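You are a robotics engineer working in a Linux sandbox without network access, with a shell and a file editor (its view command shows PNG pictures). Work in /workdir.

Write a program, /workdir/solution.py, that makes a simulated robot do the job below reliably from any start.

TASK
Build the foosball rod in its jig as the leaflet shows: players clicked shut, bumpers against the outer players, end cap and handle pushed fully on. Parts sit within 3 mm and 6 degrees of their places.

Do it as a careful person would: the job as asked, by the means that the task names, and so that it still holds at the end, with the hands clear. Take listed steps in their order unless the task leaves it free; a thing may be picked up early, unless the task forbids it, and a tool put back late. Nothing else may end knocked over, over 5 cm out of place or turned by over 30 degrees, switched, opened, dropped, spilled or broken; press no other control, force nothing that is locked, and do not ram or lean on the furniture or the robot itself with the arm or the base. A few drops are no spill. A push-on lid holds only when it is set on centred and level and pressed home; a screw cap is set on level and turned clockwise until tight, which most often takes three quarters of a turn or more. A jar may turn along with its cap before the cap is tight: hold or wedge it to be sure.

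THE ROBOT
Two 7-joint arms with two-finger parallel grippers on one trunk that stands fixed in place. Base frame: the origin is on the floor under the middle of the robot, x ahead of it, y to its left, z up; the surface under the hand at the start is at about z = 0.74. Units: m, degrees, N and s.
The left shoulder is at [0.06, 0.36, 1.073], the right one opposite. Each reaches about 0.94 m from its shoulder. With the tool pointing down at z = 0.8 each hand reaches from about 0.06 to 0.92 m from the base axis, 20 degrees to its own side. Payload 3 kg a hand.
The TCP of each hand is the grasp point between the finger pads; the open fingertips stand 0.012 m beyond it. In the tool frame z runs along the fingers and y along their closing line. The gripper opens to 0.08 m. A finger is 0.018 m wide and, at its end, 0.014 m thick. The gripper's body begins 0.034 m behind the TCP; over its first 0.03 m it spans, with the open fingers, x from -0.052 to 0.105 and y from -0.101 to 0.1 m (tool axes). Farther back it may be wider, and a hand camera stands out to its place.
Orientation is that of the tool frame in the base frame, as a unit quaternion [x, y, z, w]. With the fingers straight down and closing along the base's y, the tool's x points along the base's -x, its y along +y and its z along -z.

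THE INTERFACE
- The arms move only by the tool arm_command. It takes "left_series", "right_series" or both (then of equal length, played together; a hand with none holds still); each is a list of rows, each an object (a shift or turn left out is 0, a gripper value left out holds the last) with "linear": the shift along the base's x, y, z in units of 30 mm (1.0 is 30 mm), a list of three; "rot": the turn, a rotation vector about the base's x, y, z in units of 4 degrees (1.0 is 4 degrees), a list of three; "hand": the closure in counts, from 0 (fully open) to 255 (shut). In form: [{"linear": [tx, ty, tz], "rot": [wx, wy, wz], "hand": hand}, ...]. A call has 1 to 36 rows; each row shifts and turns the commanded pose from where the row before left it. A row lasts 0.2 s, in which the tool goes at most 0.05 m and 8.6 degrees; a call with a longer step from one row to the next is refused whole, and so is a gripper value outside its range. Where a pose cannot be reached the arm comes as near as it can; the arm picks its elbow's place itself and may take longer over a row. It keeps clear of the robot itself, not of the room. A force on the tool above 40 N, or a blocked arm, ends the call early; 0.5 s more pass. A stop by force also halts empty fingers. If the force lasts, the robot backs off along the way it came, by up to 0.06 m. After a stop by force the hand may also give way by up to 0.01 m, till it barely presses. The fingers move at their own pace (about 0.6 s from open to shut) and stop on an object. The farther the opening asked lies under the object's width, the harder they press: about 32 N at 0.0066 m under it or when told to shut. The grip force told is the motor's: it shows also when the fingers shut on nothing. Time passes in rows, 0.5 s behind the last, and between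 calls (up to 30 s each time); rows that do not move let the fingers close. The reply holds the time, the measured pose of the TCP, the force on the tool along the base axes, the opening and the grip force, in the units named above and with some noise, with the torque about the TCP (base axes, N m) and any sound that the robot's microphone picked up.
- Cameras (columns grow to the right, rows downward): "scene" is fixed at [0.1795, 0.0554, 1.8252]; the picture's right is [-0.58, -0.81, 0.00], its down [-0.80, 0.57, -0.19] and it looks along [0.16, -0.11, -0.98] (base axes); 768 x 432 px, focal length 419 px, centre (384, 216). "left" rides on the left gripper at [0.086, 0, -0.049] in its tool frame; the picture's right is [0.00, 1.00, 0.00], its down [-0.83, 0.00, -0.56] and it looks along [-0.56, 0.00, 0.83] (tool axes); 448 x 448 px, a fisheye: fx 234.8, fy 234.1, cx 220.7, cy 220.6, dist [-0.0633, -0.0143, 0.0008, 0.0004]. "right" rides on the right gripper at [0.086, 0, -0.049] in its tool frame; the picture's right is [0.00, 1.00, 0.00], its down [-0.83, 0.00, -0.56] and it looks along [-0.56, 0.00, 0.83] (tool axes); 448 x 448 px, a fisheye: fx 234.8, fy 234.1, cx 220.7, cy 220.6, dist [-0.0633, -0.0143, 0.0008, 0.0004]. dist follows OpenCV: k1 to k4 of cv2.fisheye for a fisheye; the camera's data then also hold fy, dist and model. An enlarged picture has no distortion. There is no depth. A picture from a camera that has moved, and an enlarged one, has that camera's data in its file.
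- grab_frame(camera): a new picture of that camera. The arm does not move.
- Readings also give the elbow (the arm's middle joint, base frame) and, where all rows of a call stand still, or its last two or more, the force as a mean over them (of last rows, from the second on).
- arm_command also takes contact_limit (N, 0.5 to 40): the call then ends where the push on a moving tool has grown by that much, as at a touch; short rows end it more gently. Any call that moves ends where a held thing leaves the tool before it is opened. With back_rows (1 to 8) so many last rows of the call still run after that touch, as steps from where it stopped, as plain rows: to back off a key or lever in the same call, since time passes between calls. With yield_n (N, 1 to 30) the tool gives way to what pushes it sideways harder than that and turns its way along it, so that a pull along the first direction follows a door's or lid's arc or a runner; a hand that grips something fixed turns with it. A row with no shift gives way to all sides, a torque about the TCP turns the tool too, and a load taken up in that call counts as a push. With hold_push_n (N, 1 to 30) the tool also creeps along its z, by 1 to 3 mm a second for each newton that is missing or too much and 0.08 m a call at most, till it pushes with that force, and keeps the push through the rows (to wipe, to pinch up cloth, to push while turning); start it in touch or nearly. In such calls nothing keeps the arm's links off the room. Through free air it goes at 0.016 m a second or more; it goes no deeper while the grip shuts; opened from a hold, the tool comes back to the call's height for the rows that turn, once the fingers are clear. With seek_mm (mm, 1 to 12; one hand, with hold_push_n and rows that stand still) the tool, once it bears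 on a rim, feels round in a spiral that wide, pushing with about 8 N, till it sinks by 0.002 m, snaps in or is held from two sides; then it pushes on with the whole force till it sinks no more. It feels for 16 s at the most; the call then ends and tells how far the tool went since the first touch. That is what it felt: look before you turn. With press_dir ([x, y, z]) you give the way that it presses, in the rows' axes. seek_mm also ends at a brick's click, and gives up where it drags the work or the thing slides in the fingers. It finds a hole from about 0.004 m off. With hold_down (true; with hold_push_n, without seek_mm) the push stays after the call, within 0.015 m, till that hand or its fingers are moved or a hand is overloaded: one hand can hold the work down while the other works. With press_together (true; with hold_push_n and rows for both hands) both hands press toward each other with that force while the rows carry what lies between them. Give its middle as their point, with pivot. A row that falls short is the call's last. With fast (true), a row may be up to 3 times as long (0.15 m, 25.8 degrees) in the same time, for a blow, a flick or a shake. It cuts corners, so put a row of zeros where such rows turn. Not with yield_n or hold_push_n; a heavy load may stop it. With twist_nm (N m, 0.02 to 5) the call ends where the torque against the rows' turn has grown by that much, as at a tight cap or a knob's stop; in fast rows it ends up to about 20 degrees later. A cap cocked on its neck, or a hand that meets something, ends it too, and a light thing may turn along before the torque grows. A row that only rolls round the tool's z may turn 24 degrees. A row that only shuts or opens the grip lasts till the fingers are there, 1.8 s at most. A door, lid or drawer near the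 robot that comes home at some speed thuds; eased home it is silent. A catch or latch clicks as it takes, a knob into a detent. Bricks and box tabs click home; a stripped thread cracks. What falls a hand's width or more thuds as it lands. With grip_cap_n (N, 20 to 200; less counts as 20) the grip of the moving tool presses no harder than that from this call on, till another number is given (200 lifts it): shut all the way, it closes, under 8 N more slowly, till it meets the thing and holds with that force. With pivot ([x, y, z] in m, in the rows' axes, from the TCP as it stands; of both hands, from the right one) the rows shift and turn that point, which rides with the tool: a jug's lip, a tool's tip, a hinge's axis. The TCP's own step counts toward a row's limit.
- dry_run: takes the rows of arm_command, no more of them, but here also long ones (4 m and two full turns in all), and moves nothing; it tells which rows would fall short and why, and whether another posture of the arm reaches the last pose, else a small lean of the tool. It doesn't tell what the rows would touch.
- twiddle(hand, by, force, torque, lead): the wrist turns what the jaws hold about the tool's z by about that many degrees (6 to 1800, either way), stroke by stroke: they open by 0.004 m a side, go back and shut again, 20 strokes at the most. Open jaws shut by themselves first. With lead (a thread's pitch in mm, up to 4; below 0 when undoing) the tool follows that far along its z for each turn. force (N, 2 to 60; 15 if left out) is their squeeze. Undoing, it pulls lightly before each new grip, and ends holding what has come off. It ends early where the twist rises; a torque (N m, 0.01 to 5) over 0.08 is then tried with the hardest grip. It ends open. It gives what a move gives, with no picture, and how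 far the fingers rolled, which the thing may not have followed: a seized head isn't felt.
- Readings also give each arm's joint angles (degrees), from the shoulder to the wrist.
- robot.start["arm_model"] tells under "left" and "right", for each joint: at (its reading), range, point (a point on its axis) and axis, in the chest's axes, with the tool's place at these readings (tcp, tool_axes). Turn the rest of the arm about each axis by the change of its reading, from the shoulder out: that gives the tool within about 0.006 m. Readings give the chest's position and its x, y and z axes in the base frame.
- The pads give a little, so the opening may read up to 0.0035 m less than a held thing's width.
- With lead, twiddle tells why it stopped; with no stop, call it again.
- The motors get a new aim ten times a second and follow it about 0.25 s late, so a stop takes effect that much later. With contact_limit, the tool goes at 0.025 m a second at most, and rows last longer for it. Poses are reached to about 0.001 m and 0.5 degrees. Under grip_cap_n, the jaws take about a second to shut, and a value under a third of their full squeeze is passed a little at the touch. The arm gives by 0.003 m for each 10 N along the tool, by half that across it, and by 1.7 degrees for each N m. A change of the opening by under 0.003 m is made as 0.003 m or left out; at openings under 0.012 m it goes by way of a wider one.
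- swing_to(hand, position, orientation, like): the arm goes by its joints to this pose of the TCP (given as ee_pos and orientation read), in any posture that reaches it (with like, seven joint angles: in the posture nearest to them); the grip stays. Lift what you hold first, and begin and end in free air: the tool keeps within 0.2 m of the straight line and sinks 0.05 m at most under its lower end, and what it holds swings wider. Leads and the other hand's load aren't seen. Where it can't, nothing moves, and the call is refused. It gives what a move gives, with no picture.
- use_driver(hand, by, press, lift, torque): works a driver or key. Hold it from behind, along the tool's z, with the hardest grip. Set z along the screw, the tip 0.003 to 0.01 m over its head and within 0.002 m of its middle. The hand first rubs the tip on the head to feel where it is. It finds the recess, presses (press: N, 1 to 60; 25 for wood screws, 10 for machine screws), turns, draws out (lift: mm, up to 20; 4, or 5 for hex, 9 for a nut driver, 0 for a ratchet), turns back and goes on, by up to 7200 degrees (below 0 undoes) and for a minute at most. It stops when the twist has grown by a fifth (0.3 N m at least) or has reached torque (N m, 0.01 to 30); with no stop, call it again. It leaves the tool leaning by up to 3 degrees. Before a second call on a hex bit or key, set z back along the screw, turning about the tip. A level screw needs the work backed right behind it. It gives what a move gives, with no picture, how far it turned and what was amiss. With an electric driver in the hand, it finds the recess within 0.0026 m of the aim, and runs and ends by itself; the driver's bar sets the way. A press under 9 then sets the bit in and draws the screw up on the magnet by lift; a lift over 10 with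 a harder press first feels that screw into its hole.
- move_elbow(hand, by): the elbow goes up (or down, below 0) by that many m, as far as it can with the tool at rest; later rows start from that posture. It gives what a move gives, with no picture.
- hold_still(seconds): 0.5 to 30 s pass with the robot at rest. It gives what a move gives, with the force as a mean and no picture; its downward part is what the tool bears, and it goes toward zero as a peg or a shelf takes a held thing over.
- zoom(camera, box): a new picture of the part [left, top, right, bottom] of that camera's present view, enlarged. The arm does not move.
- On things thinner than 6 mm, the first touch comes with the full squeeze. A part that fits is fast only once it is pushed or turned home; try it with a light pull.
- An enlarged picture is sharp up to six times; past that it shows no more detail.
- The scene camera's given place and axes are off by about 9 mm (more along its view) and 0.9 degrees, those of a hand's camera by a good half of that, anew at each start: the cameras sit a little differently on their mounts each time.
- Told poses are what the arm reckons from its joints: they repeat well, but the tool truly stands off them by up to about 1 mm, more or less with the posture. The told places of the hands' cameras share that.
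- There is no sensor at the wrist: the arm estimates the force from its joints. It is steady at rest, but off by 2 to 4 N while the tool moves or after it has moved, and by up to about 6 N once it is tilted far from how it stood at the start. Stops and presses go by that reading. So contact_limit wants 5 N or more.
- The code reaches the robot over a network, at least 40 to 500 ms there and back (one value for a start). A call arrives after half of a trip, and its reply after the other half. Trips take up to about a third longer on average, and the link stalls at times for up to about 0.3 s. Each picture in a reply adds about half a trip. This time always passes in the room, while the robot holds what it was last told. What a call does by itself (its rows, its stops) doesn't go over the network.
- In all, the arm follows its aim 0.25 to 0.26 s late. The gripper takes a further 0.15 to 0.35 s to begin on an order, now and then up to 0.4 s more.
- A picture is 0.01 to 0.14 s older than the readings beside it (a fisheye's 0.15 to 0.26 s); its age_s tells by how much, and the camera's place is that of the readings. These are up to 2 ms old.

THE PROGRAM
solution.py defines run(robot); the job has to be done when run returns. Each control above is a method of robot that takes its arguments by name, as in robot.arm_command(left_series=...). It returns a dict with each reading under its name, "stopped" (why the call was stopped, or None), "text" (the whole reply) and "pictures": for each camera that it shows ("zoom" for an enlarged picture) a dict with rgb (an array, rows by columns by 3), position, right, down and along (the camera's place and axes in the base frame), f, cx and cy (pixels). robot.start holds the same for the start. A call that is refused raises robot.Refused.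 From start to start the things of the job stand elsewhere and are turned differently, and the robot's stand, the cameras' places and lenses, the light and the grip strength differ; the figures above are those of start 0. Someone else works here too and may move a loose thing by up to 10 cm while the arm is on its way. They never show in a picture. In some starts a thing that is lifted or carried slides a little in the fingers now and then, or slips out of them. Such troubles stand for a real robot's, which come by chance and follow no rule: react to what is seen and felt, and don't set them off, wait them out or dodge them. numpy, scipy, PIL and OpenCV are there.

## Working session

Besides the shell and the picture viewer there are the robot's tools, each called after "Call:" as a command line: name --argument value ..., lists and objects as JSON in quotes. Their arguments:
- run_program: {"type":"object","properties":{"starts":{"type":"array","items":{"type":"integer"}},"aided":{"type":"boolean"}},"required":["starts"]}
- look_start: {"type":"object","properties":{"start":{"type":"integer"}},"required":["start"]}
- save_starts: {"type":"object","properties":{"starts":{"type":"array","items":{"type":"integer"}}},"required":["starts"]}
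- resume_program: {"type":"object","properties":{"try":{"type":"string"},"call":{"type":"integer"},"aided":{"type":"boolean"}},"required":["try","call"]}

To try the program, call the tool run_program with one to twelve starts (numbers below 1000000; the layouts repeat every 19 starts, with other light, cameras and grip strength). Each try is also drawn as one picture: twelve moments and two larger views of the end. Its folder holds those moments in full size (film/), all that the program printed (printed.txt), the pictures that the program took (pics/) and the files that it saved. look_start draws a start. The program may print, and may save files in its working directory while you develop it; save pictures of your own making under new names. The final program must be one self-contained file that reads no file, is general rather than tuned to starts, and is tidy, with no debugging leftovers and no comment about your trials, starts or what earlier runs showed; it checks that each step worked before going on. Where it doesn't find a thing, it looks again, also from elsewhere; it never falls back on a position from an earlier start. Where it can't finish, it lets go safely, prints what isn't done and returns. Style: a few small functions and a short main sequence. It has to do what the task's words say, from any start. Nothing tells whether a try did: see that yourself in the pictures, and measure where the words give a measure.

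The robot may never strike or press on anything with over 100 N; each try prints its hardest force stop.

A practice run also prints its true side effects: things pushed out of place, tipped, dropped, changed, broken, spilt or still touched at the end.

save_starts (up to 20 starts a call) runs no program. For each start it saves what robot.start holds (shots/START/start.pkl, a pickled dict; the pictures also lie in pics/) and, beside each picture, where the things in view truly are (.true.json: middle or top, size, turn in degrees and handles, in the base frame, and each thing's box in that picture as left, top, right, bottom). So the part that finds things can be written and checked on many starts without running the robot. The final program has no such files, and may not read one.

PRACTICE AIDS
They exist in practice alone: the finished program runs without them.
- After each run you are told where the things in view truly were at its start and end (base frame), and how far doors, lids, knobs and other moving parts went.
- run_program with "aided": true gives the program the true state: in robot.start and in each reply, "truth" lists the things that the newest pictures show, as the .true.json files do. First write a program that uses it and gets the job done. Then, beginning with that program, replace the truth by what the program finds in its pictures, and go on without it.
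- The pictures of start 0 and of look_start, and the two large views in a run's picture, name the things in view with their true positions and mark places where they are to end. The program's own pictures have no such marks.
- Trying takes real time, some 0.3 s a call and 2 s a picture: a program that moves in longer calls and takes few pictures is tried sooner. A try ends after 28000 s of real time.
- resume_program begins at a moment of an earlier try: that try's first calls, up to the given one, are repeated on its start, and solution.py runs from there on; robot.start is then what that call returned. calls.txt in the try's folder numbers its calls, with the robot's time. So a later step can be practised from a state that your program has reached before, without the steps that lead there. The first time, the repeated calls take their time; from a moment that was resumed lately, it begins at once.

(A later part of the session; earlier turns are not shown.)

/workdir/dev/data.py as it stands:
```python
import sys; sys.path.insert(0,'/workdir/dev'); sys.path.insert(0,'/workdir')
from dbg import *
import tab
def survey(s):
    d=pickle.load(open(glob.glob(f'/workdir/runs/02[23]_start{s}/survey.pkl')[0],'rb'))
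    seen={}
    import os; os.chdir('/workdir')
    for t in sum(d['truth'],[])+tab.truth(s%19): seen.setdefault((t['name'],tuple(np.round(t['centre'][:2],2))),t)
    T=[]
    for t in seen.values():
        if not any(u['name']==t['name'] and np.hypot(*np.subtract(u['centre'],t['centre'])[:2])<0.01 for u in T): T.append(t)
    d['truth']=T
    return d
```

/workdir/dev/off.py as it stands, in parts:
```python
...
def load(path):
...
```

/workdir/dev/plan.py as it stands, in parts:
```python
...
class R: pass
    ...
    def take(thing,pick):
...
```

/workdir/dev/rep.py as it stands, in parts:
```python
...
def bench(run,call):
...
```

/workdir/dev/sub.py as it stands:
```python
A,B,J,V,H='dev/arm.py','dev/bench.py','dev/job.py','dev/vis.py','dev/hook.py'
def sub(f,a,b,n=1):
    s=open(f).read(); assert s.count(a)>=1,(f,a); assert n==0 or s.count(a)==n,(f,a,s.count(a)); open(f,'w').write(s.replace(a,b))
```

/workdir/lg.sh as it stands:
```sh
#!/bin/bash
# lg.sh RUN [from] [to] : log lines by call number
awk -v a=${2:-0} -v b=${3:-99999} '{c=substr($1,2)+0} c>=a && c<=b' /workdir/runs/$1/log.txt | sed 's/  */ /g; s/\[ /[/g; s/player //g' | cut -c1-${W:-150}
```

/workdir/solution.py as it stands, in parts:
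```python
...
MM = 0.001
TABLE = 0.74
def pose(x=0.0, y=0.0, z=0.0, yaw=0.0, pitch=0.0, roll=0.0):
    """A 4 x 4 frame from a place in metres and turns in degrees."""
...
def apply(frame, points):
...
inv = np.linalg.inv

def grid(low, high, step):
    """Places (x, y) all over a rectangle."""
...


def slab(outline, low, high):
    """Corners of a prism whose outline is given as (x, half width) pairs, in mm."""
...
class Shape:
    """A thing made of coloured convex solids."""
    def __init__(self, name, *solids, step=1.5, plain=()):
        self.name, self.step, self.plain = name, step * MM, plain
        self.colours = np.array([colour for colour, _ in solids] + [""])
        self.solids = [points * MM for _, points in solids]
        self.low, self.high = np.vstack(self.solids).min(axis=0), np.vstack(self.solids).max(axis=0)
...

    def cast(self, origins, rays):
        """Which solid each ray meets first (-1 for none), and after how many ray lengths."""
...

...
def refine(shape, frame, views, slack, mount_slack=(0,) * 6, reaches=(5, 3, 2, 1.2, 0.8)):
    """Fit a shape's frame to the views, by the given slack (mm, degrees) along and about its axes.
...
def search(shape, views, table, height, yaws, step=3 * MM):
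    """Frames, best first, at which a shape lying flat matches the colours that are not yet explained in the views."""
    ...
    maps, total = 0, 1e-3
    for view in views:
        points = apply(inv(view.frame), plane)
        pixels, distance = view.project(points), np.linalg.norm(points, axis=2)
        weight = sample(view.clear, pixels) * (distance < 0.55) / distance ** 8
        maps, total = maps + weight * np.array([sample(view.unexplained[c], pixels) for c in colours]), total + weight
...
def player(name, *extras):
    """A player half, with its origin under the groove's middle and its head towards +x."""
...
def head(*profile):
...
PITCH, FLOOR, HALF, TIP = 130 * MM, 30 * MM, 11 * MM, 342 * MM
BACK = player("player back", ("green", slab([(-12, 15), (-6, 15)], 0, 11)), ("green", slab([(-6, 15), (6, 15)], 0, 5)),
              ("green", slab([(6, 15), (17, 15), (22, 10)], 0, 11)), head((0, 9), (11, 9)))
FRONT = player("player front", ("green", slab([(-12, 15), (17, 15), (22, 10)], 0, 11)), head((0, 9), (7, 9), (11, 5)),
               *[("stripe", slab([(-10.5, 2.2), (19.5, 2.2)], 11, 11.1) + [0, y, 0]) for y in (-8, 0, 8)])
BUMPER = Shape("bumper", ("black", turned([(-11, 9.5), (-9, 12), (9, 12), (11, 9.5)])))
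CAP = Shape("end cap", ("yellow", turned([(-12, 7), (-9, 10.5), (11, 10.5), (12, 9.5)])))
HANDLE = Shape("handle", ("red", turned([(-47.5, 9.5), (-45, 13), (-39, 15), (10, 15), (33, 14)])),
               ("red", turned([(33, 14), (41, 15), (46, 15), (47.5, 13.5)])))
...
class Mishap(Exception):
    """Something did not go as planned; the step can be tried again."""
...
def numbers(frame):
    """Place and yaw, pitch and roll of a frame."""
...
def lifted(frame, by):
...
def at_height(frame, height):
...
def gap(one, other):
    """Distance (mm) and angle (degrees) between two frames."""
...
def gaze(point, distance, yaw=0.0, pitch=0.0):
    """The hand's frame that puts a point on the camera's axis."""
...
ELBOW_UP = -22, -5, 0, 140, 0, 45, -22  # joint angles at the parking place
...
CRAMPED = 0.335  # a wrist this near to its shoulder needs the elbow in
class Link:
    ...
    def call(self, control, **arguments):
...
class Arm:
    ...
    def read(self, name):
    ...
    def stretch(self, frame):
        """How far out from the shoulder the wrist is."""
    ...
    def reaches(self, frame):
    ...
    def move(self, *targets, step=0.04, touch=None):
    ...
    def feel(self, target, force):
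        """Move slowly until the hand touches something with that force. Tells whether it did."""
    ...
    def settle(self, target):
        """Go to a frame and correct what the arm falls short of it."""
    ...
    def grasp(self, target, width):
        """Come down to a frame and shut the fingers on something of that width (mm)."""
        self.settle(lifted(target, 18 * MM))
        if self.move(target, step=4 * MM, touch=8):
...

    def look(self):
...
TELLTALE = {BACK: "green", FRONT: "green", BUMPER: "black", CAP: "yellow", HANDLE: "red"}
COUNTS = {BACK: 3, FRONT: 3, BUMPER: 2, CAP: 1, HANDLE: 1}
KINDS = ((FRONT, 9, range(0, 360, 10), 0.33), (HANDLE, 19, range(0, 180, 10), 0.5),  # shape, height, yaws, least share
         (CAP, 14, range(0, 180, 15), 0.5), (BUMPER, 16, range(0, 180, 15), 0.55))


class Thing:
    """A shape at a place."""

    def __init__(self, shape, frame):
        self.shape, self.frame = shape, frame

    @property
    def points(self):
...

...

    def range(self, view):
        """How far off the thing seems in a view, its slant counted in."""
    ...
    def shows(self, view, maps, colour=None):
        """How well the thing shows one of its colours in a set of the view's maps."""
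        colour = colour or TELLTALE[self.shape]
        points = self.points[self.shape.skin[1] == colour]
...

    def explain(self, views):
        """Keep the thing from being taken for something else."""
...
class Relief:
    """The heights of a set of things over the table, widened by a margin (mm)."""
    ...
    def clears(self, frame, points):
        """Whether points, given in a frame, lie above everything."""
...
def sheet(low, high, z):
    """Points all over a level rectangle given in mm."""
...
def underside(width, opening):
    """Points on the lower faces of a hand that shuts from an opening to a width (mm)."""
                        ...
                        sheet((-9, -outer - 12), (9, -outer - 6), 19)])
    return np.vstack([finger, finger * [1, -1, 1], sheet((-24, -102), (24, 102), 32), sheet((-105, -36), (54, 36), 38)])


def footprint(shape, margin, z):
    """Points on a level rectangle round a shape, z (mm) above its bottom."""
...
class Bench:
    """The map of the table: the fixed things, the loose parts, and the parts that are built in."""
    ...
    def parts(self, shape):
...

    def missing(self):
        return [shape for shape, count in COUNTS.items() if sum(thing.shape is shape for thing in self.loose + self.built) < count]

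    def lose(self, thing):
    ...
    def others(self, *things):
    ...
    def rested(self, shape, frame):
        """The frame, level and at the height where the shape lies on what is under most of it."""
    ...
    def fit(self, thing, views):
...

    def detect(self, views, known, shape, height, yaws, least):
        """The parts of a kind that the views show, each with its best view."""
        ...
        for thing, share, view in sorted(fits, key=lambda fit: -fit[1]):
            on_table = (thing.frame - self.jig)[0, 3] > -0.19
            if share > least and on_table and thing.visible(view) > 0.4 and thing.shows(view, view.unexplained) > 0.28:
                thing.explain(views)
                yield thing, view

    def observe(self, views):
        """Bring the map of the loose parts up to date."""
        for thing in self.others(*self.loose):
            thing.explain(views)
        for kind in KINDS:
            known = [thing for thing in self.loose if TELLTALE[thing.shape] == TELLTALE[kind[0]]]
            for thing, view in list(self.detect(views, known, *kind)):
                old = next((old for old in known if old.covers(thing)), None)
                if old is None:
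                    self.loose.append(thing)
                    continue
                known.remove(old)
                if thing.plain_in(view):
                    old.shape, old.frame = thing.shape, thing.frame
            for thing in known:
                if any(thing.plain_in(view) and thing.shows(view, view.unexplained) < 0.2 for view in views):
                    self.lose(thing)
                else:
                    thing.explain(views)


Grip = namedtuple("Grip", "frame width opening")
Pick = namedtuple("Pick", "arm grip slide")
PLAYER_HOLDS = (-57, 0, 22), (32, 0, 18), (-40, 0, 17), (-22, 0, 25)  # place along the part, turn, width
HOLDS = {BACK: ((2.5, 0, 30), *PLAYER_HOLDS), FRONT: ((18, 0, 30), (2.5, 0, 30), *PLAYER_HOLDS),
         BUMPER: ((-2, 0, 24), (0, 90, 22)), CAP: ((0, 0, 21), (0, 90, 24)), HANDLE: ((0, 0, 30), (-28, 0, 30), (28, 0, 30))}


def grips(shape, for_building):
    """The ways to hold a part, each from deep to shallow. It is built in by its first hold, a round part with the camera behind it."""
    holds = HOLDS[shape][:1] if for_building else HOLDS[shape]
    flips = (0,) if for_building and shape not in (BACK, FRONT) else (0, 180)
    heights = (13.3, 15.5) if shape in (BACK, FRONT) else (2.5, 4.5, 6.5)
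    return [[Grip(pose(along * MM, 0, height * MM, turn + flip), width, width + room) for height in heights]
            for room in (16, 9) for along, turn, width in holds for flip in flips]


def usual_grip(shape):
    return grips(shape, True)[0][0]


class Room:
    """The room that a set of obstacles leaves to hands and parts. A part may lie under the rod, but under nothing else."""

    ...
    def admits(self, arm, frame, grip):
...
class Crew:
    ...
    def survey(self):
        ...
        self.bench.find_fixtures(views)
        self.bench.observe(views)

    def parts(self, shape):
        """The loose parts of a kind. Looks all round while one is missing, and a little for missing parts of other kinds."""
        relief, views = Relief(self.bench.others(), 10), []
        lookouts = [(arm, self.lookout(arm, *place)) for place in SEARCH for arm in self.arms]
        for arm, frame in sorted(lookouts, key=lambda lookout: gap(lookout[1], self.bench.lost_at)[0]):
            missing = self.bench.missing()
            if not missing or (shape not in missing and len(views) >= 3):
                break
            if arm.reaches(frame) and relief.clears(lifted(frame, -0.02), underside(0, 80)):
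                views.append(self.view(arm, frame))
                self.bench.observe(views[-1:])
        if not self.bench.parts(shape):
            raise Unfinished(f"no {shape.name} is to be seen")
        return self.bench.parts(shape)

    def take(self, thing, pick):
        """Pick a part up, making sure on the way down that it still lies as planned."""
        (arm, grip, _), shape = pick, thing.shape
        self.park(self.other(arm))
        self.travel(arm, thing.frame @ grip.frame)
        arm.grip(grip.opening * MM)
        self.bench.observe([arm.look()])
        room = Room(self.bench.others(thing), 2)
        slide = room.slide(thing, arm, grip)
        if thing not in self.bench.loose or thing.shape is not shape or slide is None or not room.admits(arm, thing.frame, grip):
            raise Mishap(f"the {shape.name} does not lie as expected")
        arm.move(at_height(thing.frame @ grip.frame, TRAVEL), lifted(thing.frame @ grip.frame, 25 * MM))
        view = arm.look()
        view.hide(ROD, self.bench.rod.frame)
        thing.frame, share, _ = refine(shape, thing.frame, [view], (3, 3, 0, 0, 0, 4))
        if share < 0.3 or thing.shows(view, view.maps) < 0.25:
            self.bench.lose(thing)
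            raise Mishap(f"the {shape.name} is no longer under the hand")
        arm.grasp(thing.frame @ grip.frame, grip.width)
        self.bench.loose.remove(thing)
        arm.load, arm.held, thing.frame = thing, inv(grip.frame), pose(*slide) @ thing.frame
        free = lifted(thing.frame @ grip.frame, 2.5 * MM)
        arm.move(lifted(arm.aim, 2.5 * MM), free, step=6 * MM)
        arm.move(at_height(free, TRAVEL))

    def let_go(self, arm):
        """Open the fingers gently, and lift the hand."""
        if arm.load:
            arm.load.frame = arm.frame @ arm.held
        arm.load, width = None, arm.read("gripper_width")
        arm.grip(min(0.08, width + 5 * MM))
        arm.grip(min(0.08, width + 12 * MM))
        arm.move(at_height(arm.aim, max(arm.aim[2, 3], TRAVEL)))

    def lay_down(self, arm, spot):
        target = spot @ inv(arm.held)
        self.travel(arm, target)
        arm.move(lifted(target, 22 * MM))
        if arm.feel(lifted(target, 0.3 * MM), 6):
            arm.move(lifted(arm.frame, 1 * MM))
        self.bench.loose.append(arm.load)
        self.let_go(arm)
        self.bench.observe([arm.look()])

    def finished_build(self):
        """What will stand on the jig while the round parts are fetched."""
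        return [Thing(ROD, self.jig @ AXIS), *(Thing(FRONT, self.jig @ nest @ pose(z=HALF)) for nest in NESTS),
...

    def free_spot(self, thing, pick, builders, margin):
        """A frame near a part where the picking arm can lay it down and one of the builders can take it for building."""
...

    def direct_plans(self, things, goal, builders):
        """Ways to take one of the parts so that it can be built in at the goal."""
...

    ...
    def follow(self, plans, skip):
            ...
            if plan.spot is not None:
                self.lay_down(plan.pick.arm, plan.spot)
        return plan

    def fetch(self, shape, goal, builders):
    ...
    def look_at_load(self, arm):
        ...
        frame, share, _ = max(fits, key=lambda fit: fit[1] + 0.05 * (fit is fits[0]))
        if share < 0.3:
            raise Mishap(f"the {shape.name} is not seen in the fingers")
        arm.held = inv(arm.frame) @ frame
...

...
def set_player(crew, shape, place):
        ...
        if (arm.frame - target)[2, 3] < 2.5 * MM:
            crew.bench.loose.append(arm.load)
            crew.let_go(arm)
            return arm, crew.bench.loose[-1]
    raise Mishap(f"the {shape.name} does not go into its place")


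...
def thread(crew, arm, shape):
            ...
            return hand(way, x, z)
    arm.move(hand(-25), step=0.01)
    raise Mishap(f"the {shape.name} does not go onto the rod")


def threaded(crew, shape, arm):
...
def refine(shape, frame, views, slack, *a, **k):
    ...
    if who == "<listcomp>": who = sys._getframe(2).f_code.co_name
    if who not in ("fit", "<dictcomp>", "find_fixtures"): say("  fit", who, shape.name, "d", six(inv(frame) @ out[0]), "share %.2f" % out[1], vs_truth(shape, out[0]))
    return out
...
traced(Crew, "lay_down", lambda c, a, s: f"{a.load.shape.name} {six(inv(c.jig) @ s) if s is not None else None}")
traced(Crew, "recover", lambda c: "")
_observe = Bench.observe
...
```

View /workdir/pics/m.png

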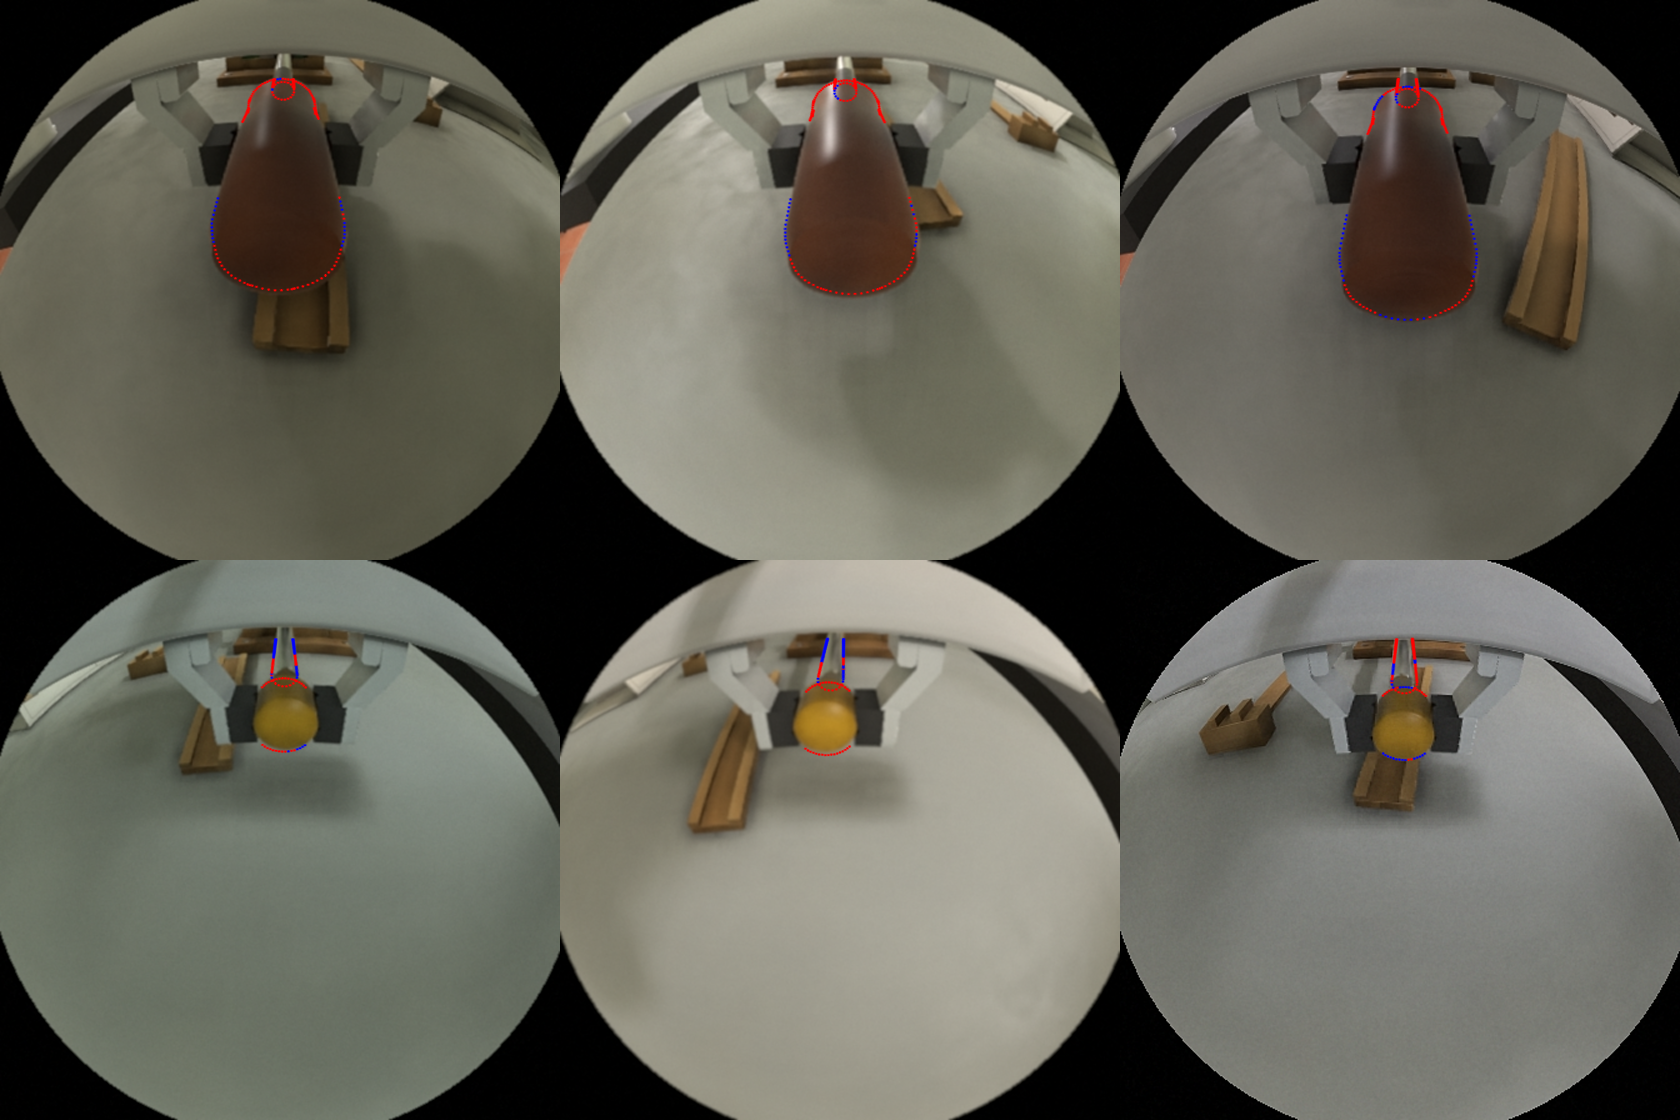

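```bash
cd /workdir && mkdir -p dev/old40 && cp dev/{vis,arm,bench,job,hook}.py dev/old40/ && python - <<'E'
exec(open('dev/sub.py').read())
sub(J,'''        if share < 0.3:
            raise Mishap(f"the {shape.name} is not seen in the fingers")''','''        if share < 0.2:
            raise Mishap(f"the {shape.name} is not seen in the fingers")''')
# ---- shapes
sub(V,'''        self.name, self.step, self.plain = name, step * MM, plain
''','''        self.name, self.step, self.plain = name, step * MM, plain
        self.kind, self.tilt = self, np.eye(4)
''')
sub(V,'''    def cast(self, origins, rays):''','''    def tipped(self, tilt):
        """The shape of the same thing when it does not lie as it should."""
        shape = Shape(self.name, *((colour, apply(tilt, solid) / MM) for colour, solid in zip(self.colours, self.solids)))
        shape.kind, shape.tilt = self, tilt
        return shape

    def cast(self, origins, rays):''')
sub(V,'''BUMPER = Shape(''','''HALF_PLAYER = player("player half", ("green", slab([(-12, 15), (17, 15), (22, 10)], 0, 11)), head((0, 9), (11, 9)))
BUMPER = Shape(''')
sub(V,'''def grid(low''','''def levelled(frame):
    """The frame with the same place and heading that lies level."""
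    return pose(*frame[:3, 3], np.degrees(np.arctan2(frame[1, 0], frame[0, 0])))


def grid(low''')
sub(A,'self.settle(lifted(target, 18 * MM))','self.settle(target @ pose(z=18 * MM))')
# ---- bench
sub(B,'''    """A shape at a place."""

    def __init__(self, shape, frame):
        self.shape, self.frame = shape, frame
''','''    """A shape at a place. It is sure while nothing can have changed the way it lies."""

    def __init__(self, shape, frame):
        self.shape, self.frame, self.sure = shape, frame, False

    @property
    def stray(self):
        return self.shape is not self.shape.kind
''')
sub(B,'colour or TELLTALE[self.shape]','colour or TELLTALE[self.shape.kind]')
sub(B,'''        for view in views:
            colours =''','''        for view in views:
            if self.shape is BACK and Thing(FRONT, lifted(self.frame, HALF)).shows(view, view.maps, "stripe") > 0.2:
                continue
            colours =''')
sub(B,'''    def missing(self):
        return [shape for shape, count in COUNTS.items() if sum(thing.shape is shape for thing in self.loose + self.built) < count]
''','''    def missing(self, *left_out):
        return [shape for shape in COUNTS if sum(thing.shape.kind is shape for thing in self.others(*left_out)) < COUNTS[shape]]
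''')
sub(B,'''    def observe(self, views):
        """Bring the map of the loose parts up to date."""
        for thing in self.others(*self.loose):
            thing.explain(views)
        for kind in KINDS:
            known = [thing for thing in self.loose if TELLTALE[thing.shape] == TELLTALE[kind[0]]]
            for thing, view in list(self.detect(views, known, *kind)):
''','''    def observe(self, views, sought=()):
        """Bring the map of the loose parts up to date. A poor likeness is enough for the sought kinds."""
        lying = [thing for thing in self.loose if not thing.stray]
        for thing in self.others(*lying):
            thing.explain(views)
        for shape, height, yaws, least in KINDS:
            known = [thing for thing in lying if TELLTALE[thing.shape] == TELLTALE[shape]]
            least = 0.15 if TELLTALE[shape] in map(TELLTALE.get, sought) else least
            for thing, view in list(self.detect(views, known, shape, height, yaws, least)):
''')
sub(B,'''                else:
                    thing.explain(views)

''','''                else:
                    thing.explain(views)

    def attitude(self, shape, near, views):
        """The frame of a part that may lie in any way and at any height near a frame, and the share of it confirmed."""
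        height, yaws = (9 * MM, range(0, 360, 10)) if shape is HALF_PLAYER else (1.3 * shape.high[2], range(0, 180, 15))
        found = [(score - gap(frame, near)[0] / 500, lifted(frame, level))
                 for level in np.arange(0, 50, 8) * MM for score, frame in search(shape, views, self.jig, level + height, yaws)]
        guess = max(found, key=lambda candidate: candidate[0])[1]
        lies = [pose(yaw=yaw, pitch=pitch, roll=roll) for yaw, pitch, roll in LIES[shape]]
        fits = [refine(shape, guess @ lifted(lie, -apply(lie, np.vstack(shape.solids))[:, 2].min()), views, (5, 5, 5, 10, 10, 10))
                for lie in lies]
        return max(fits, key=lambda fit: fit[1])[:2]

    def examine(self, thing, views):
        """Find out from close views what a part is and how it lies. A back that is face down rocks on its pegs."""
        shape = thing.shape.kind
        for other in self.others(thing):
            other.explain(views)
        frame, share = self.attitude(HALF_PLAYER if shape in (BACK, FRONT) else shape, thing.frame, views)
        if share < 0.3 or np.mean([Thing(shape, frame).shows(view, view.unexplained) for view in views]) < 0.3:
            return self.lose(thing)
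        raised = apply(frame, core(shape, -12))[2] - TABLE - (shape.high - shape.low)[2] / 2
        flat = abs(frame[2, 0]) < 0.15 and raised < 8 * MM
        if shape in (BACK, FRONT):
            striped = np.mean([Thing(FRONT, frame).shows(view, view.maps, "stripe") for view in views]) > 0.3
            shape = BACK if BACK in self.missing(thing) and not striped else FRONT
            flat = flat and frame[2, 2] > 0.985 and raised < 3 * MM
            if not striped and (shape is FRONT or (not flat and raised < 8 * MM)):
                frame, flat = frame @ pose(z=HALF, roll=180), False
        elif np.cos(np.radians(numbers(frame)[3] - numbers(thing.frame)[3])) < 0:
            frame = frame @ pose(yaw=180)
        thing.shape = shape if flat else shape.tipped(inv(levelled(frame)) @ frame)
        thing.frame, thing.sure = self.rested(shape, frame) if flat else levelled(frame), True


def core(shape, along):
    """The point of a part's centre line at a place (mm) along it."""
    return apply(shape.tilt, [along * MM, 0, (shape.kind.low + shape.kind.high)[2] / 2])

''')
sub(B,'''         (CAP, 14, range(0, 180, 15), 0.5), (BUMPER, 16, range(0, 180, 15), 0.55))
''','''         (CAP, 14, range(0, 180, 15), 0.5), (BUMPER, 16, range(0, 180, 15), 0.55))
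STUBBY = [(yaw, 0, 0) for yaw in range(0, 180, 30)] + [(0, 90, 0)]  # yaw, pitch and roll of the ways to lie
LIES = {HALF_PLAYER: [(0, 0, 0), (0, 0, 20), (0, 0, -20), (0, 0, 90), (0, 15, 0), (0, -15, 0)],
        BUMPER: STUBBY, CAP: STUBBY + [(0, -90, 0)], HANDLE: [(0, 0, 0), (180, 0, 0), (0, 12, 0), (0, -12, 0)]}
''')
s=open(B).read(); a=s.index('def grips('); b=s.index('def usual_grip')
s=s[:a]+'''def grips(shape, for_building):
    """The ways to hold a part, each from deep to shallow. It is built in by its first hold, a round one with the camera behind."""
    is_player = shape.kind in (BACK, FRONT)
    holds, heights = HOLDS[shape.kind], (3, 5.5, 7.8, 10) if is_player else (2.5, 4.5, 6.5)
    if abs(shape.tilt[2, 0]) > 0.8:
        holds, heights = [(0, turn, shape.high[1] * 2 / MM) for turn in range(0, 180, 30)], (11,)
    elif is_player and abs(shape.tilt[2, 2]) < 0.6:
        holds = [(along, turn, 12) for along, turn, _ in holds]
    flips = (0,) if for_building and not is_player else (0, 180)
    return [[Grip(lifted(pose(*core(shape, along), turn + flip), height * MM), width, width + room)
             for height in heights if core(shape, along)[2] + (height - 12.8) * MM > shape.low[2]]
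            for room in (16, 9) for along, turn, width in holds[:1 if for_building else None] for flip in flips]


'''+s[b:]
open(B,'w').write(s)
# ---- crew
sub(J,'''        self.bench.observe(views)

''','''        self.bench.observe(views)
        for thing in self.bench.loose:
            thing.sure = True

    def examine(self, thing):
        """Look at a part closely from all the sides that one arm can get to."""
        relief, middle = Relief(self.bench.others(thing), 10), thing.points.mean(axis=0)
        frames = [gaze(middle, 0.19, yaw, 12) for yaw in range(0, 360, 72)]
        frames = {arm: [frame for frame in frames if arm.reaches(frame) and relief.clears(lifted(frame, -0.02), underside(0, 80))]
                  for arm in self.arms}
        arm = max(self.arms, key=lambda arm: min(len(frames[arm]), 3) - abs(arm.stretch(thing.frame) - 0.5))
        if not frames[arm]:
            return self.bench.lose(thing)
        self.bench.examine(thing, [self.view(arm, frame) for frame in sorted(frames[arm], key=arm.twist)])

    def tidy(self):
        """Examine the parts that are not sure, and set right those that do not lie flat on the table."""
        for _ in range(10):
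            if unsure := [thing for thing in self.bench.loose if not thing.sure]:
                self.examine(unsure[0])
            elif not any(self.set_right(thing) for thing in self.bench.loose if thing.stray):
                return

''')
sub(J,'''        relief, views = Relief(self.bench.others(), 10), []
''','''        self.tidy()
        relief, views = Relief(self.bench.others(), 10), []
''')
sub(J,'''                self.bench.observe(views[-1:])
''','''                self.bench.observe(views[-1:], missing)
                self.tidy()
''')
sub(J,'''        (arm, grip, _), shape = pick, thing.shape
''','''        (arm, grip, _), shape, thing.sure = pick, thing.shape, False
''')
sub(J,'''        self.bench.observe([arm.look()])

    def finished''','''        self.bench.observe([arm.look()])

    def hand_over(self, arm):
        """Turn a player half over by passing it to the other hand, both hands lying level. Returns how that one holds it."""
        taker, thing = self.other(arm), arm.load
        along, width = (-57, 22) if inv(arm.held @ thing.shape.tilt)[0, 3] > -15 * MM else (12, 30)
        grip = Grip(pose(along * MM, 0, 13.3 * MM, 180 * (arm.held[0, 0] < 0)), width, width + 24)
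        station = pose(0.47, 0, 0.95, roll=-90 * arm.sign)
        target = station @ pose(*apply(arm.held, core(thing.shape, along)) * [1, 0, 1], roll=180) @ pose(z=7.8 * MM)
        rests = {hand: pose(0.47, 0.25 * hand.sign, 0.95) for hand in self.arms}
        for hand, frame in ((arm, station), (taker, target @ pose(z=50 * MM))):
            self.travel(hand, rests[hand])
            hand.move(frame)
        taker.grip(grip.opening * MM)
        taker.grasp(target, width)
        thing.shape = thing.shape.kind
        taker.load, taker.held, arm.load = thing, inv(grip.frame), None
        arm.grip(0.05)
        for hand in (arm, taker):
            hand.move(hand.aim @ pose(z=50 * MM), rests[hand])
        self.park(arm)
        return Pick(taker, grip, None)

    def tip_out(self, arm, lean):
        """Lean the hand over a free place until the part that it holds topples as it is let go. Tells whether it found one."""
        thing, room = arm.load, Room(self.bench.others() + self.finished_build(), 6)
        hand, apron = underside(0, 50), sheet((-45, -45), (45, 45), 1)
        lowest = apply(lean, np.vstack([hand, apply(arm.held, np.vstack(thing.shape.solids))]))[:, 2].min()
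        for place, yaw in product(self.places(thing), (-90, 90, 0)):
            target = lifted(pose(*place, yaw * arm.sign), 2 * MM - lowest) @ lean
            if (self.is_free(room, pose(*place), apron) and room.all.clears(target, hand)
                    and arm.reaches(target) and arm.stretch(target) > CRAMPED + 0.05):
                self.travel(arm, at_height(levelled(target), TRAVEL + 0.03))
                arm.move(at_height(target, TRAVEL + 0.03), lifted(target, 15 * MM))
                arm.feel(target, 6)
                self.bench.loose.append(thing)
                self.let_go(arm)
                thing.shape, thing.frame = thing.shape.kind, self.rested(thing.shape.kind, target)
                return True
        return False

    def set_right(self, thing):
        """Pick a stray part up and leave it lying better. Tells whether a hand could get at it."""
        arms = sorted(self.arms, key=lambda arm: abs(arm.stretch(thing.frame) - 0.5))
        picks = (pick for leeway in (6, 4, 2) for pick in Room(self.bench.others(thing), leeway).picks(thing, arms, False))
        if (pick := next(islice(cycle(picks), self.setbacks // 2, None), None)) is None:
            return False
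        self.take(thing, pick)
        along, _, up = thing.shape.tilt[2, :3]
        if pick.arm.posture is ELBOW_UP:
            if abs(up) < 0.6 and (abs(along) > 0.8 or thing.shape.kind in (BACK, FRONT)):
                if self.tip_out(pick.arm, pose(pitch=60) if abs(along) > 0.8 else pose(roll=32)):
                    return True
            elif up < 0 and thing.shape.kind in (BACK, FRONT):
                pick = self.hand_over(pick.arm)
        spots = (self.free_spot(thing, pick, self.arms, margin) for margin in (22, 12, 5))
        self.lay_down(pick.arm, next((spot for spot in spots if spot is not None), thing.frame))
        return True

    def finished''')
sub(J,'self.rested(thing','self.bench.rested(thing')
sub(J,'''        arm.move(at_height(arm.aim, max(arm.aim[2, 3], TRAVEL)))
''','''        clear = at_height(arm.aim, max(arm.aim[2, 3], TRAVEL))
        arm.move(clear, levelled(clear))
''')
s=open(J).read(); a=s.index('    def free_spot('); b=s.index('    def direct_plans')
s=s[:a]+'''    def places(self, thing):
        """Places all over the table, the nearest to a part first."""
        places = apply(self.jig, np.insert(grid((-0.16, -0.56), (0.2, 0.57), 0.02), 2, 0, axis=1))
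        return sorted(places, key=lambda place: np.linalg.norm(place - thing.frame[:3, 3]))

    def is_free(self, room, spot, apron):
        """Whether an area round a spot lies on the table with nothing on it."""
        return room.all.clears(spot, apron) and apply(inv(self.jig) @ spot, apron)[:, 0].min() > -0.195

    def free_spot(self, thing, pick, builders, margin):
        """A frame near a part where the picking arm can lay it down and one of the builders can take it for building."""
        kind = thing.shape.kind
        room = Room(self.bench.others(thing) + ([] if kind is BACK else self.finished_build()), 6)
        apron, yaws = footprint(thing.shape, margin, 1), (-90, -45, 0, 90) if kind in (BACK, FRONT) else (-90,)
        for place, builder, yaw in product(self.places(thing), builders, yaws):
            spot, flat = (lifted(pose(*place, yaw * builder.sign), -shape.low[2]) for shape in (thing.shape, kind))
            if (self.is_free(room, spot, apron) and room.admits(pick.arm, spot, pick.grip) and room.admits(builder, flat, usual_grip(kind))
                    and min(builder.stretch(spot), pick.arm.stretch(spot)) > CRAMPED and not self.in_lane(Thing(thing.shape, spot))):
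                return spot
        return None

'''+s[b:]
open(J,'w').write(s)
sub(J,'''                self.lay_down(plan.pick.arm, plan.spot)
''','''                self.lay_down(plan.pick.arm, plan.spot)
                plan.thing.sure = True
''')
sub(J,'''            crew.bench.loose.append(arm.load)
            crew.let_go(arm)
''','''            crew.bench.loose.append(arm.load)
            arm.load.sure = True
            crew.let_go(arm)
''')
sub(J,'''    arm.move(hand(-25), step=0.01)
''','''    arm.move(hand(-25), step=0.01)
    if shape is not BUMPER:  # it may be the wrong way round
        arm.held, arm.load.frame = (frame @ pose(yaw=180) for frame in (arm.held, arm.load.frame))
''')
sub(B,'''sheet((-24, -102), (24, 102), 32), sheet((-105, -36), (54, 36), 38)])''','''sheet((-24, -102), (24, 102), 32),
                      sheet((-105, -36), (54, 36), 38), *(sheet((54, -50), (54, 50), z) for z in range(65, 200, 8))])''')
sub(H,'''traced(Crew, "recover"''','''traced(Crew, "hand_over", lambda c, a: a.side)
traced(Crew, "tip_out", lambda c, a, l: a.side)
_examine = Bench.examine
def examine(self, t, views):
    say("examine", t.shape.name, six(inv(self.jig) @ t.frame), len(views), "views"); LOOKS[-1]["examine"] = (len(views), self.loose.index(t)); _examine(self, t, views)
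    say("  ->", t.shape.name, "stray" * t.stray, "LOST" * (t not in self.loose), six(inv(self.jig) @ t.frame @ t.shape.tilt), vs_truth(t.shape.kind, t.frame @ t.shape.tilt))
Bench.examine = examine
traced(Crew, "recover"''')
sub(H,'''"fit", "<dictcomp>",''','''"fit", "attitude", "<dictcomp>",''')
sub(H,'''def observe(self, views):
    before = list(self.loose); _observe(self, views)''','''def observe(self, views, *a):
    before = list(self.loose); _observe(self, views, *a)''')
E
cat > dev/exp19.py <<'E'

def drop(crew, shape, rng):
    things = [t for t in crew.parts(shape)]
    t = things[rng.integers(len(things))]
    arms = sorted(crew.arms, key=lambda arm: abs(arm.stretch(t.frame) - 0.5))
    pick = next(Room(crew.bench.others(t), 4).picks(t, arms, False), None)
    if pick is None: return
    crew.take(t, pick); arm = pick.arm
    x, y = rng.uniform(-0.08, 0.04), rng.uniform(0.05, 0.42)
    at = pose(max(crew.jig[0, 3] + x, 0.44), crew.jig[1, 3] + y * arm.sign, 0.84, rng.uniform(-60, 20) * arm.sign)
    crew.travel(arm, at)
    if shape in (BACK, FRONT) and arm.posture is ELBOW_UP:
        at = pose(*at[:2, 3], 0.87, 0); arm.move(at)
        arm.move(at @ pose(roll=-arm.sign * rng.choice([60, 85, 100]) * np.sign(at[1, 3] * arm.sign < 0.3)))
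    elif shape is not HANDLE:
        arm.move(pose(*at[:3, 3], -90 * arm.sign), pose(*at[:2, 3], 0.82, -90 * arm.sign, 70))
    arm.grip(0.08); arm.load = None; crew.bench.lost_at = arm.frame
    arm.move(lifted(arm.aim, 0.03), levelled(lifted(arm.aim, 0.03)))
    T = [q for q in crew.link.call("grab_frame", camera="scene")["truth"] if q["name"] == TRUE[shape]]; LOOKS.append(dict(call=STATE["calls"]))
    say("DROPPED", shape.name, *[(np.round((np.array(q["centre"]) - crew.jig[:3, 3]) * 1000), q.get("tilt")) for q in T])

def _run(robot):
    crew = Crew(robot); rng = np.random.default_rng(int(robot.start["left_ee_pos"][0] * 1e4))
    for step in [*(("finding the jig", Crew.calibrate, arm) for arm in crew.arms), ("finding the parts", Crew.survey)]: crew.attempt(*step)
    for shape in SHAPES:
        try: drop(crew, shape, rng)
        except (Mishap, Unfinished) as m: say("drop failed", m); crew.attempt("rec", Crew.retire)
        crew.attempt("find " + shape.name, Crew.parts, shape)
        say("STATE missing", [s.name for s in crew.bench.missing()], "strays", [t.shape.name for t in crew.bench.loose if t.stray])
SHAPES = BUMPER, BACK, CAP, BACK, HANDLE, BUMPER
E
cat dev/{vis,arm,bench,job,hook}.py dev/exp19.py > solution.py; python -c "import solution"; python dev/plan.py 2>&1 | tail -3 | cut -c1-200
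```

```text
  File "<string>", line 411, in play
  File "<string>", line 401, in call
AttributeError: 'R' object has no attribute 'Refused'
```

```bash
cd /workdir && sed -i 's/^    return c$/    for t in B.loose: t.sure=True\n    return c/' dev/plan.py && python dev/plan.py 2>&1 | tail -3 | cut -c1-200
```

```text
16 bacR(2) bacL(2) bacL(-57 slide25) ->[100 340 -90] bacL(2) | hanR(0) ->[ 100 -460   90] capL(0) ->[-120  320  -90] bumL(-2) ->[-120  240  -90] bumR(-2) ->[ -40 -400   90] rod280/0 rod-280/0 froR(18)
17 bacR(2) bacR(2) bacL(2f) | hanR(0) ->[ 120 -460   90] bumR(-2) ->[ 180 -320   90] froR(18) ->[-120 -240   90] rod280/0 rod-280/0 froR(18) froR(18) froR(18) bumL(-2) bumR(-2) capL(0) hanR(0) 1s
18 bacR(2) bacL(2 slide95) bacL(2) | hanR(0) ->[  80 -360   90] capL(0) ->[-60 380 -90] bumL(-2) ->[-120  240  -90] bumR(-2) ->[-120 -280   90] froR(-57) ->[-120  360   90] rod280/0 rod-280/0 froL(18)
```

Call:
run_program --starts '[0]' --aided true

```text
start 0: the program ran to its end; ended at 249 s after 133 calls; force stops 0; side effects: sr back1 is still touched; picture: runs/041_start0/film.png
truly, at the start (base frame, m): player back middle [0.372, 0.227, 0.748], turned -76.0 degrees; player back middle [0.554, 0.283, 0.748], turned 89.0 degrees; player back middle [0.402, 0.117, 0.748], turned 98.0 degrees; steel rod middle [0.625, -0.127, 0.768], turned 3.0 degrees; rubber bumper middle [0.523, 0.117, 0.757], turned 95.0 degrees; rubber bumper middle [0.526, -0.379, 0.757], turned 9.0 degrees; end cap middle [0.516, 0.203, 0.756], turned -85.0 degrees; striped player front middle [0.438, -0.432, 0.745], turned -66.0 degrees; striped player front middle [0.384, -0.354, 0.745], turned -79.0 degrees; striped player front middle [0.447, -0.56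, 0.745], turned -161.0 degrees; rod handle middle [0.543, -0.48, 0.76], turned 100.0 degrees; short parts rest middle [0.52, 0.161, 0.744], turned -85.0 degrees; rod rest middle [0.625, -0.127, 0.754], turned -87.0 degrees; long parts rest middle [0.538, -0.448, 0.744], turned -81.0 degrees; lid middle [0.97, 0.39, 0.893], turned -80.0 degrees; leaflet middle [0.803, -0.09, 0.873], turned -97.0 degrees
truly, at the end (base frame, m): player back middle [0.406, 0.189, 0.865], turned 90.0 degrees; player back middle [0.402, 0.117, 0.748], turned 98.0 degrees; steel rod middle [0.625, -0.127, 0.768], turned 3.0 degrees; rubber bumper middle [0.523, 0.117, 0.757], turned 95.0 degrees; rubber bumper middle [0.377, -0.23, 0.752], turned -1.0 degrees; end cap middle [0.516, 0.203, 0.756], turned -85.0 degrees; striped player front middle [0.438, -0.432, 0.745], turned -66.0 degrees; striped player front middle [0.384, -0.354, 0.745], turned -79.0 degrees; striped player front middle [0.447, -0.56, 0.745], turned -161.0 degrees; rod handle middle [0.543, -0.48, 0.76], turned 127.0 degrees; short parts rest middle [0.52, 0.161, 0.744], turned -85.0 degrees; long parts rest middle [0.538, -0.448, 0.744], turned -81.0 degrees; rod rest middle [0.625, -0.127, 0.754], turned -87.0 degrees; leaflet middle [0.803, -0.09, 0.873], turned -97.0 degrees
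[133] , 100]) * np.sign(at[1, 3] * arm.sign < 0.3)))
                                                                    ~~~~~~~^^^^^^^^^^^^^^^^^^^^^^^^^^^
numpy._core._exceptions._UFuncNoLoopError: ufunc 'sign' did not contain a loop with signature matching types <class 'numpy.dtypes.BoolDType'> -> None
```

```bash
cd /workdir; W=190 ./lg.sh 041_start0 38 133 | grep -v feel | head -40; sed -i 's/ \* np.sign(at\[1, 3\] \* arm.sign < 0.3))/)/' dev/exp19.py; grep -n "rng.choice" dev/exp19.py
```

```text
[43 70s] new back [-120.5 265.3 0. -171.7 0. 0. ] err [-0.1 -0.2 0. ] yaw 0.2 tilt 0
[43 70s] new back [31.7 433.3 0. 179.1 0. 0. ] err [0.4 -0.4 0. ] yaw 0.0 tilt 0
[43 70s] new back [-126.9 380.1 0. 13.8 0. 0. ] err [0.1 0. 0. ] yaw -0.3 tilt 0
[43 70s] new front [-60.9 -277. 0. 24.3 0. 0. ] err [-0.2 -0.3 0.5] yaw 0.2 tilt 0
[43 70s] new front [-114.1 -201.7 0. 10.5 0. 0. ] err [-0.1 -0.2 0.5] yaw -0.6 tilt 0
[43 70s] new front [-59. -420.9 0. -71.4 0. 0. ] err [-0.4 0.1 0.5] yaw -0.5 tilt 0
[43 70s] new handle [32.1 -330.5 20. 99.2 0. 0. ] err [-1.3 -1. -0. ] yaw -0.8 tilt 90
[43 70s] new end cap [6.3 353.1 15.5 -83.1 0. 0. ] err [0.8 -0.3 -0.5] yaw 1.8 tilt 89
[43 70s] new bumper [13.6 267.3 17. -86. 0. 0. ] err [1.1 -0.1 -0. ] yaw -1.1 tilt 90
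[43 70s] new bumper [16.1 -228.8 17. 97.4 0. 0. ] err [-0.2 -0.2 -0. ] yaw -1.6 tilt 90
[43 70s] take bumper [16.1 -228.8 17. 97.4 0. 0. ] right grip [-2. 0.] open 40 slide [0. 0. 0.]
[49 82s] fit take bumper d [0.3 -0.4 0. 0.3 0. 0. ] share 0.70 err [0.4 0.2 -0. ] yaw -0.7 tilt 90
[60 101s] DROPPED bumper (array([13., 267., 17.]), 90) (array([9., -99., 25.]), 180)
[60 101s] STEP find bumper
[62 104s] new bumper [9.1 -100. 25.7 129.3 0. 0. ] err [0. -1.5 0.7] yaw 43.2 tilt 180
[62 104s] new bumper [63.7 -36. 12. 94.2 0. 0. ] err [54.7 62.5 -13. ] yaw 8.1 tilt 180
[62 104s] new bumper [64.5 -138.7 12. 98.5 0. 0. ] err [55.4 -40.2 -13. ] yaw 12.4 tilt 180
[70 118s] examine bumper [9.1 -100. 25.7 129.3 0. 0. ] 4 views
[70 118s] -> bumper stray [8.8 -99.3 26. 174.5 89.2 86.7] err [-0.3 -0.8 1. ] yaw -1.6 tilt 180
[78 134s] examine bumper [63.7 -36. 12. 94.2 0. 0. ] 4 views
[78 134s] -> bumper LOST [63.7 -36. 12. 94.2 0. 0. ] err [54.7 62.5 -13. ] yaw 8.1 tilt 180
[86 150s] examine bumper [64.5 -138.7 12. 98.5 0. 0. ] 4 views
[86 150s] -> bumper LOST [64.5 -138.7 12. 98.5 0. 0. ] err [55.4 -40.2 -13. ] yaw 12.4 tilt 180
[86 150s] take bumper [8.8 -99.3 26. 174.5 0. 0. ] right grip [0. 90.] open 32.95953624624117 slide [0. 0. 0.]
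[91 162s] fit take bumper d [-0.5 0. 0. -0.3 0. 0. ] share 0.75 
[96 167s] tip_out right
[104 190s] swing right [63. 49. -103. 140. 54. 67. -75.]
[109 202s] swing right [-27. -10. -8. 145. -3. 45. -34.]
[115 216s] swing right [63. 50. -103. 141. 54. 67. -75.]
[117 221s] examine bumper [-140. -100. 12. 90.1 0. 0. ] 4 views
[117 221s] -> bumper [-133.3 -80.5 12. 88.9 0. 0. ] err [-0.4 -0.7 0. ] yaw -0.1 tilt 90
[117 221s] STATE missing [] strays []
[117 221s] take back [31.7 433.3 0. 179.1 0. 0. ] left grip [-57. 180.] open 38 slide [0. 0. 0.]
[119 231s] swing right [-27. -10. -9. 145. -2. 45. -35.]
[124 236s] fit take back d [-0.4 0.4 0. 0.1 0. 0. ] share 0.84 err [-0.3 -0.2 0. ] yaw -0.1 tilt 0
[133 249s] PRINT Traceback (most recent call last):
[133 249s] END
14:        arm.move(at @ pose(roll=-arm.sign * rng.choice([60, 85, 100])))
```

```bash
cd /workdir && python - <<'E'
exec(open('dev/sub.py').read())
sub(B,'''    def observe(self, views, sought=()):
        """Bring the map of the loose parts up to date. A poor likeness is enough for the sought kinds."""
''','''    def observe(self, views, keen=False):
        """Bring the map of the loose parts up to date. A keen look takes even a poor likeness for a missing part."""
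''')
sub(B,'''        for shape, height, yaws, least in KINDS:
            known = [thing for thing in lying if TELLTALE[thing.shape] == TELLTALE[shape]]
            least = 0.15 if TELLTALE[shape] in map(TELLTALE.get, sought) else least
            for thing, view in list(self.detect(views, known, shape, height, yaws, least)):
''','''        for kind in KINDS:
            known = [thing for thing in lying if TELLTALE[thing.shape] == TELLTALE[kind[0]]]
            for thing, view in self.detect(views, known, keen, *kind):
''')
sub(B,'def detect(self, views, known, shape','def detect(self, views, known, keen, shape')
sub(B,'''            on_table = (thing.frame - self.jig)[0, 3] > -0.19
            if share > least and on_table''','''            on_table = (thing.frame - self.jig)[0, 3] > -0.19
            sought = keen and TELLTALE[shape] in map(TELLTALE.get, self.missing())
            if share > (0.15 if sought else least) and on_table''')
sub(J,'views[-1:], missing)','views[-1:], keen=True)')
sub(H,'''def observe(self, views, *a):
    before = list(self.loose); _observe(self, views, *a)''','''def observe(self, views, **a):
    before = list(self.loose); _observe(self, views, **a)''')
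E
cat dev/{vis,arm,bench,job,hook}.py dev/exp19.py > solution.py; python -c "import solution"
```

```text
(no output)
```

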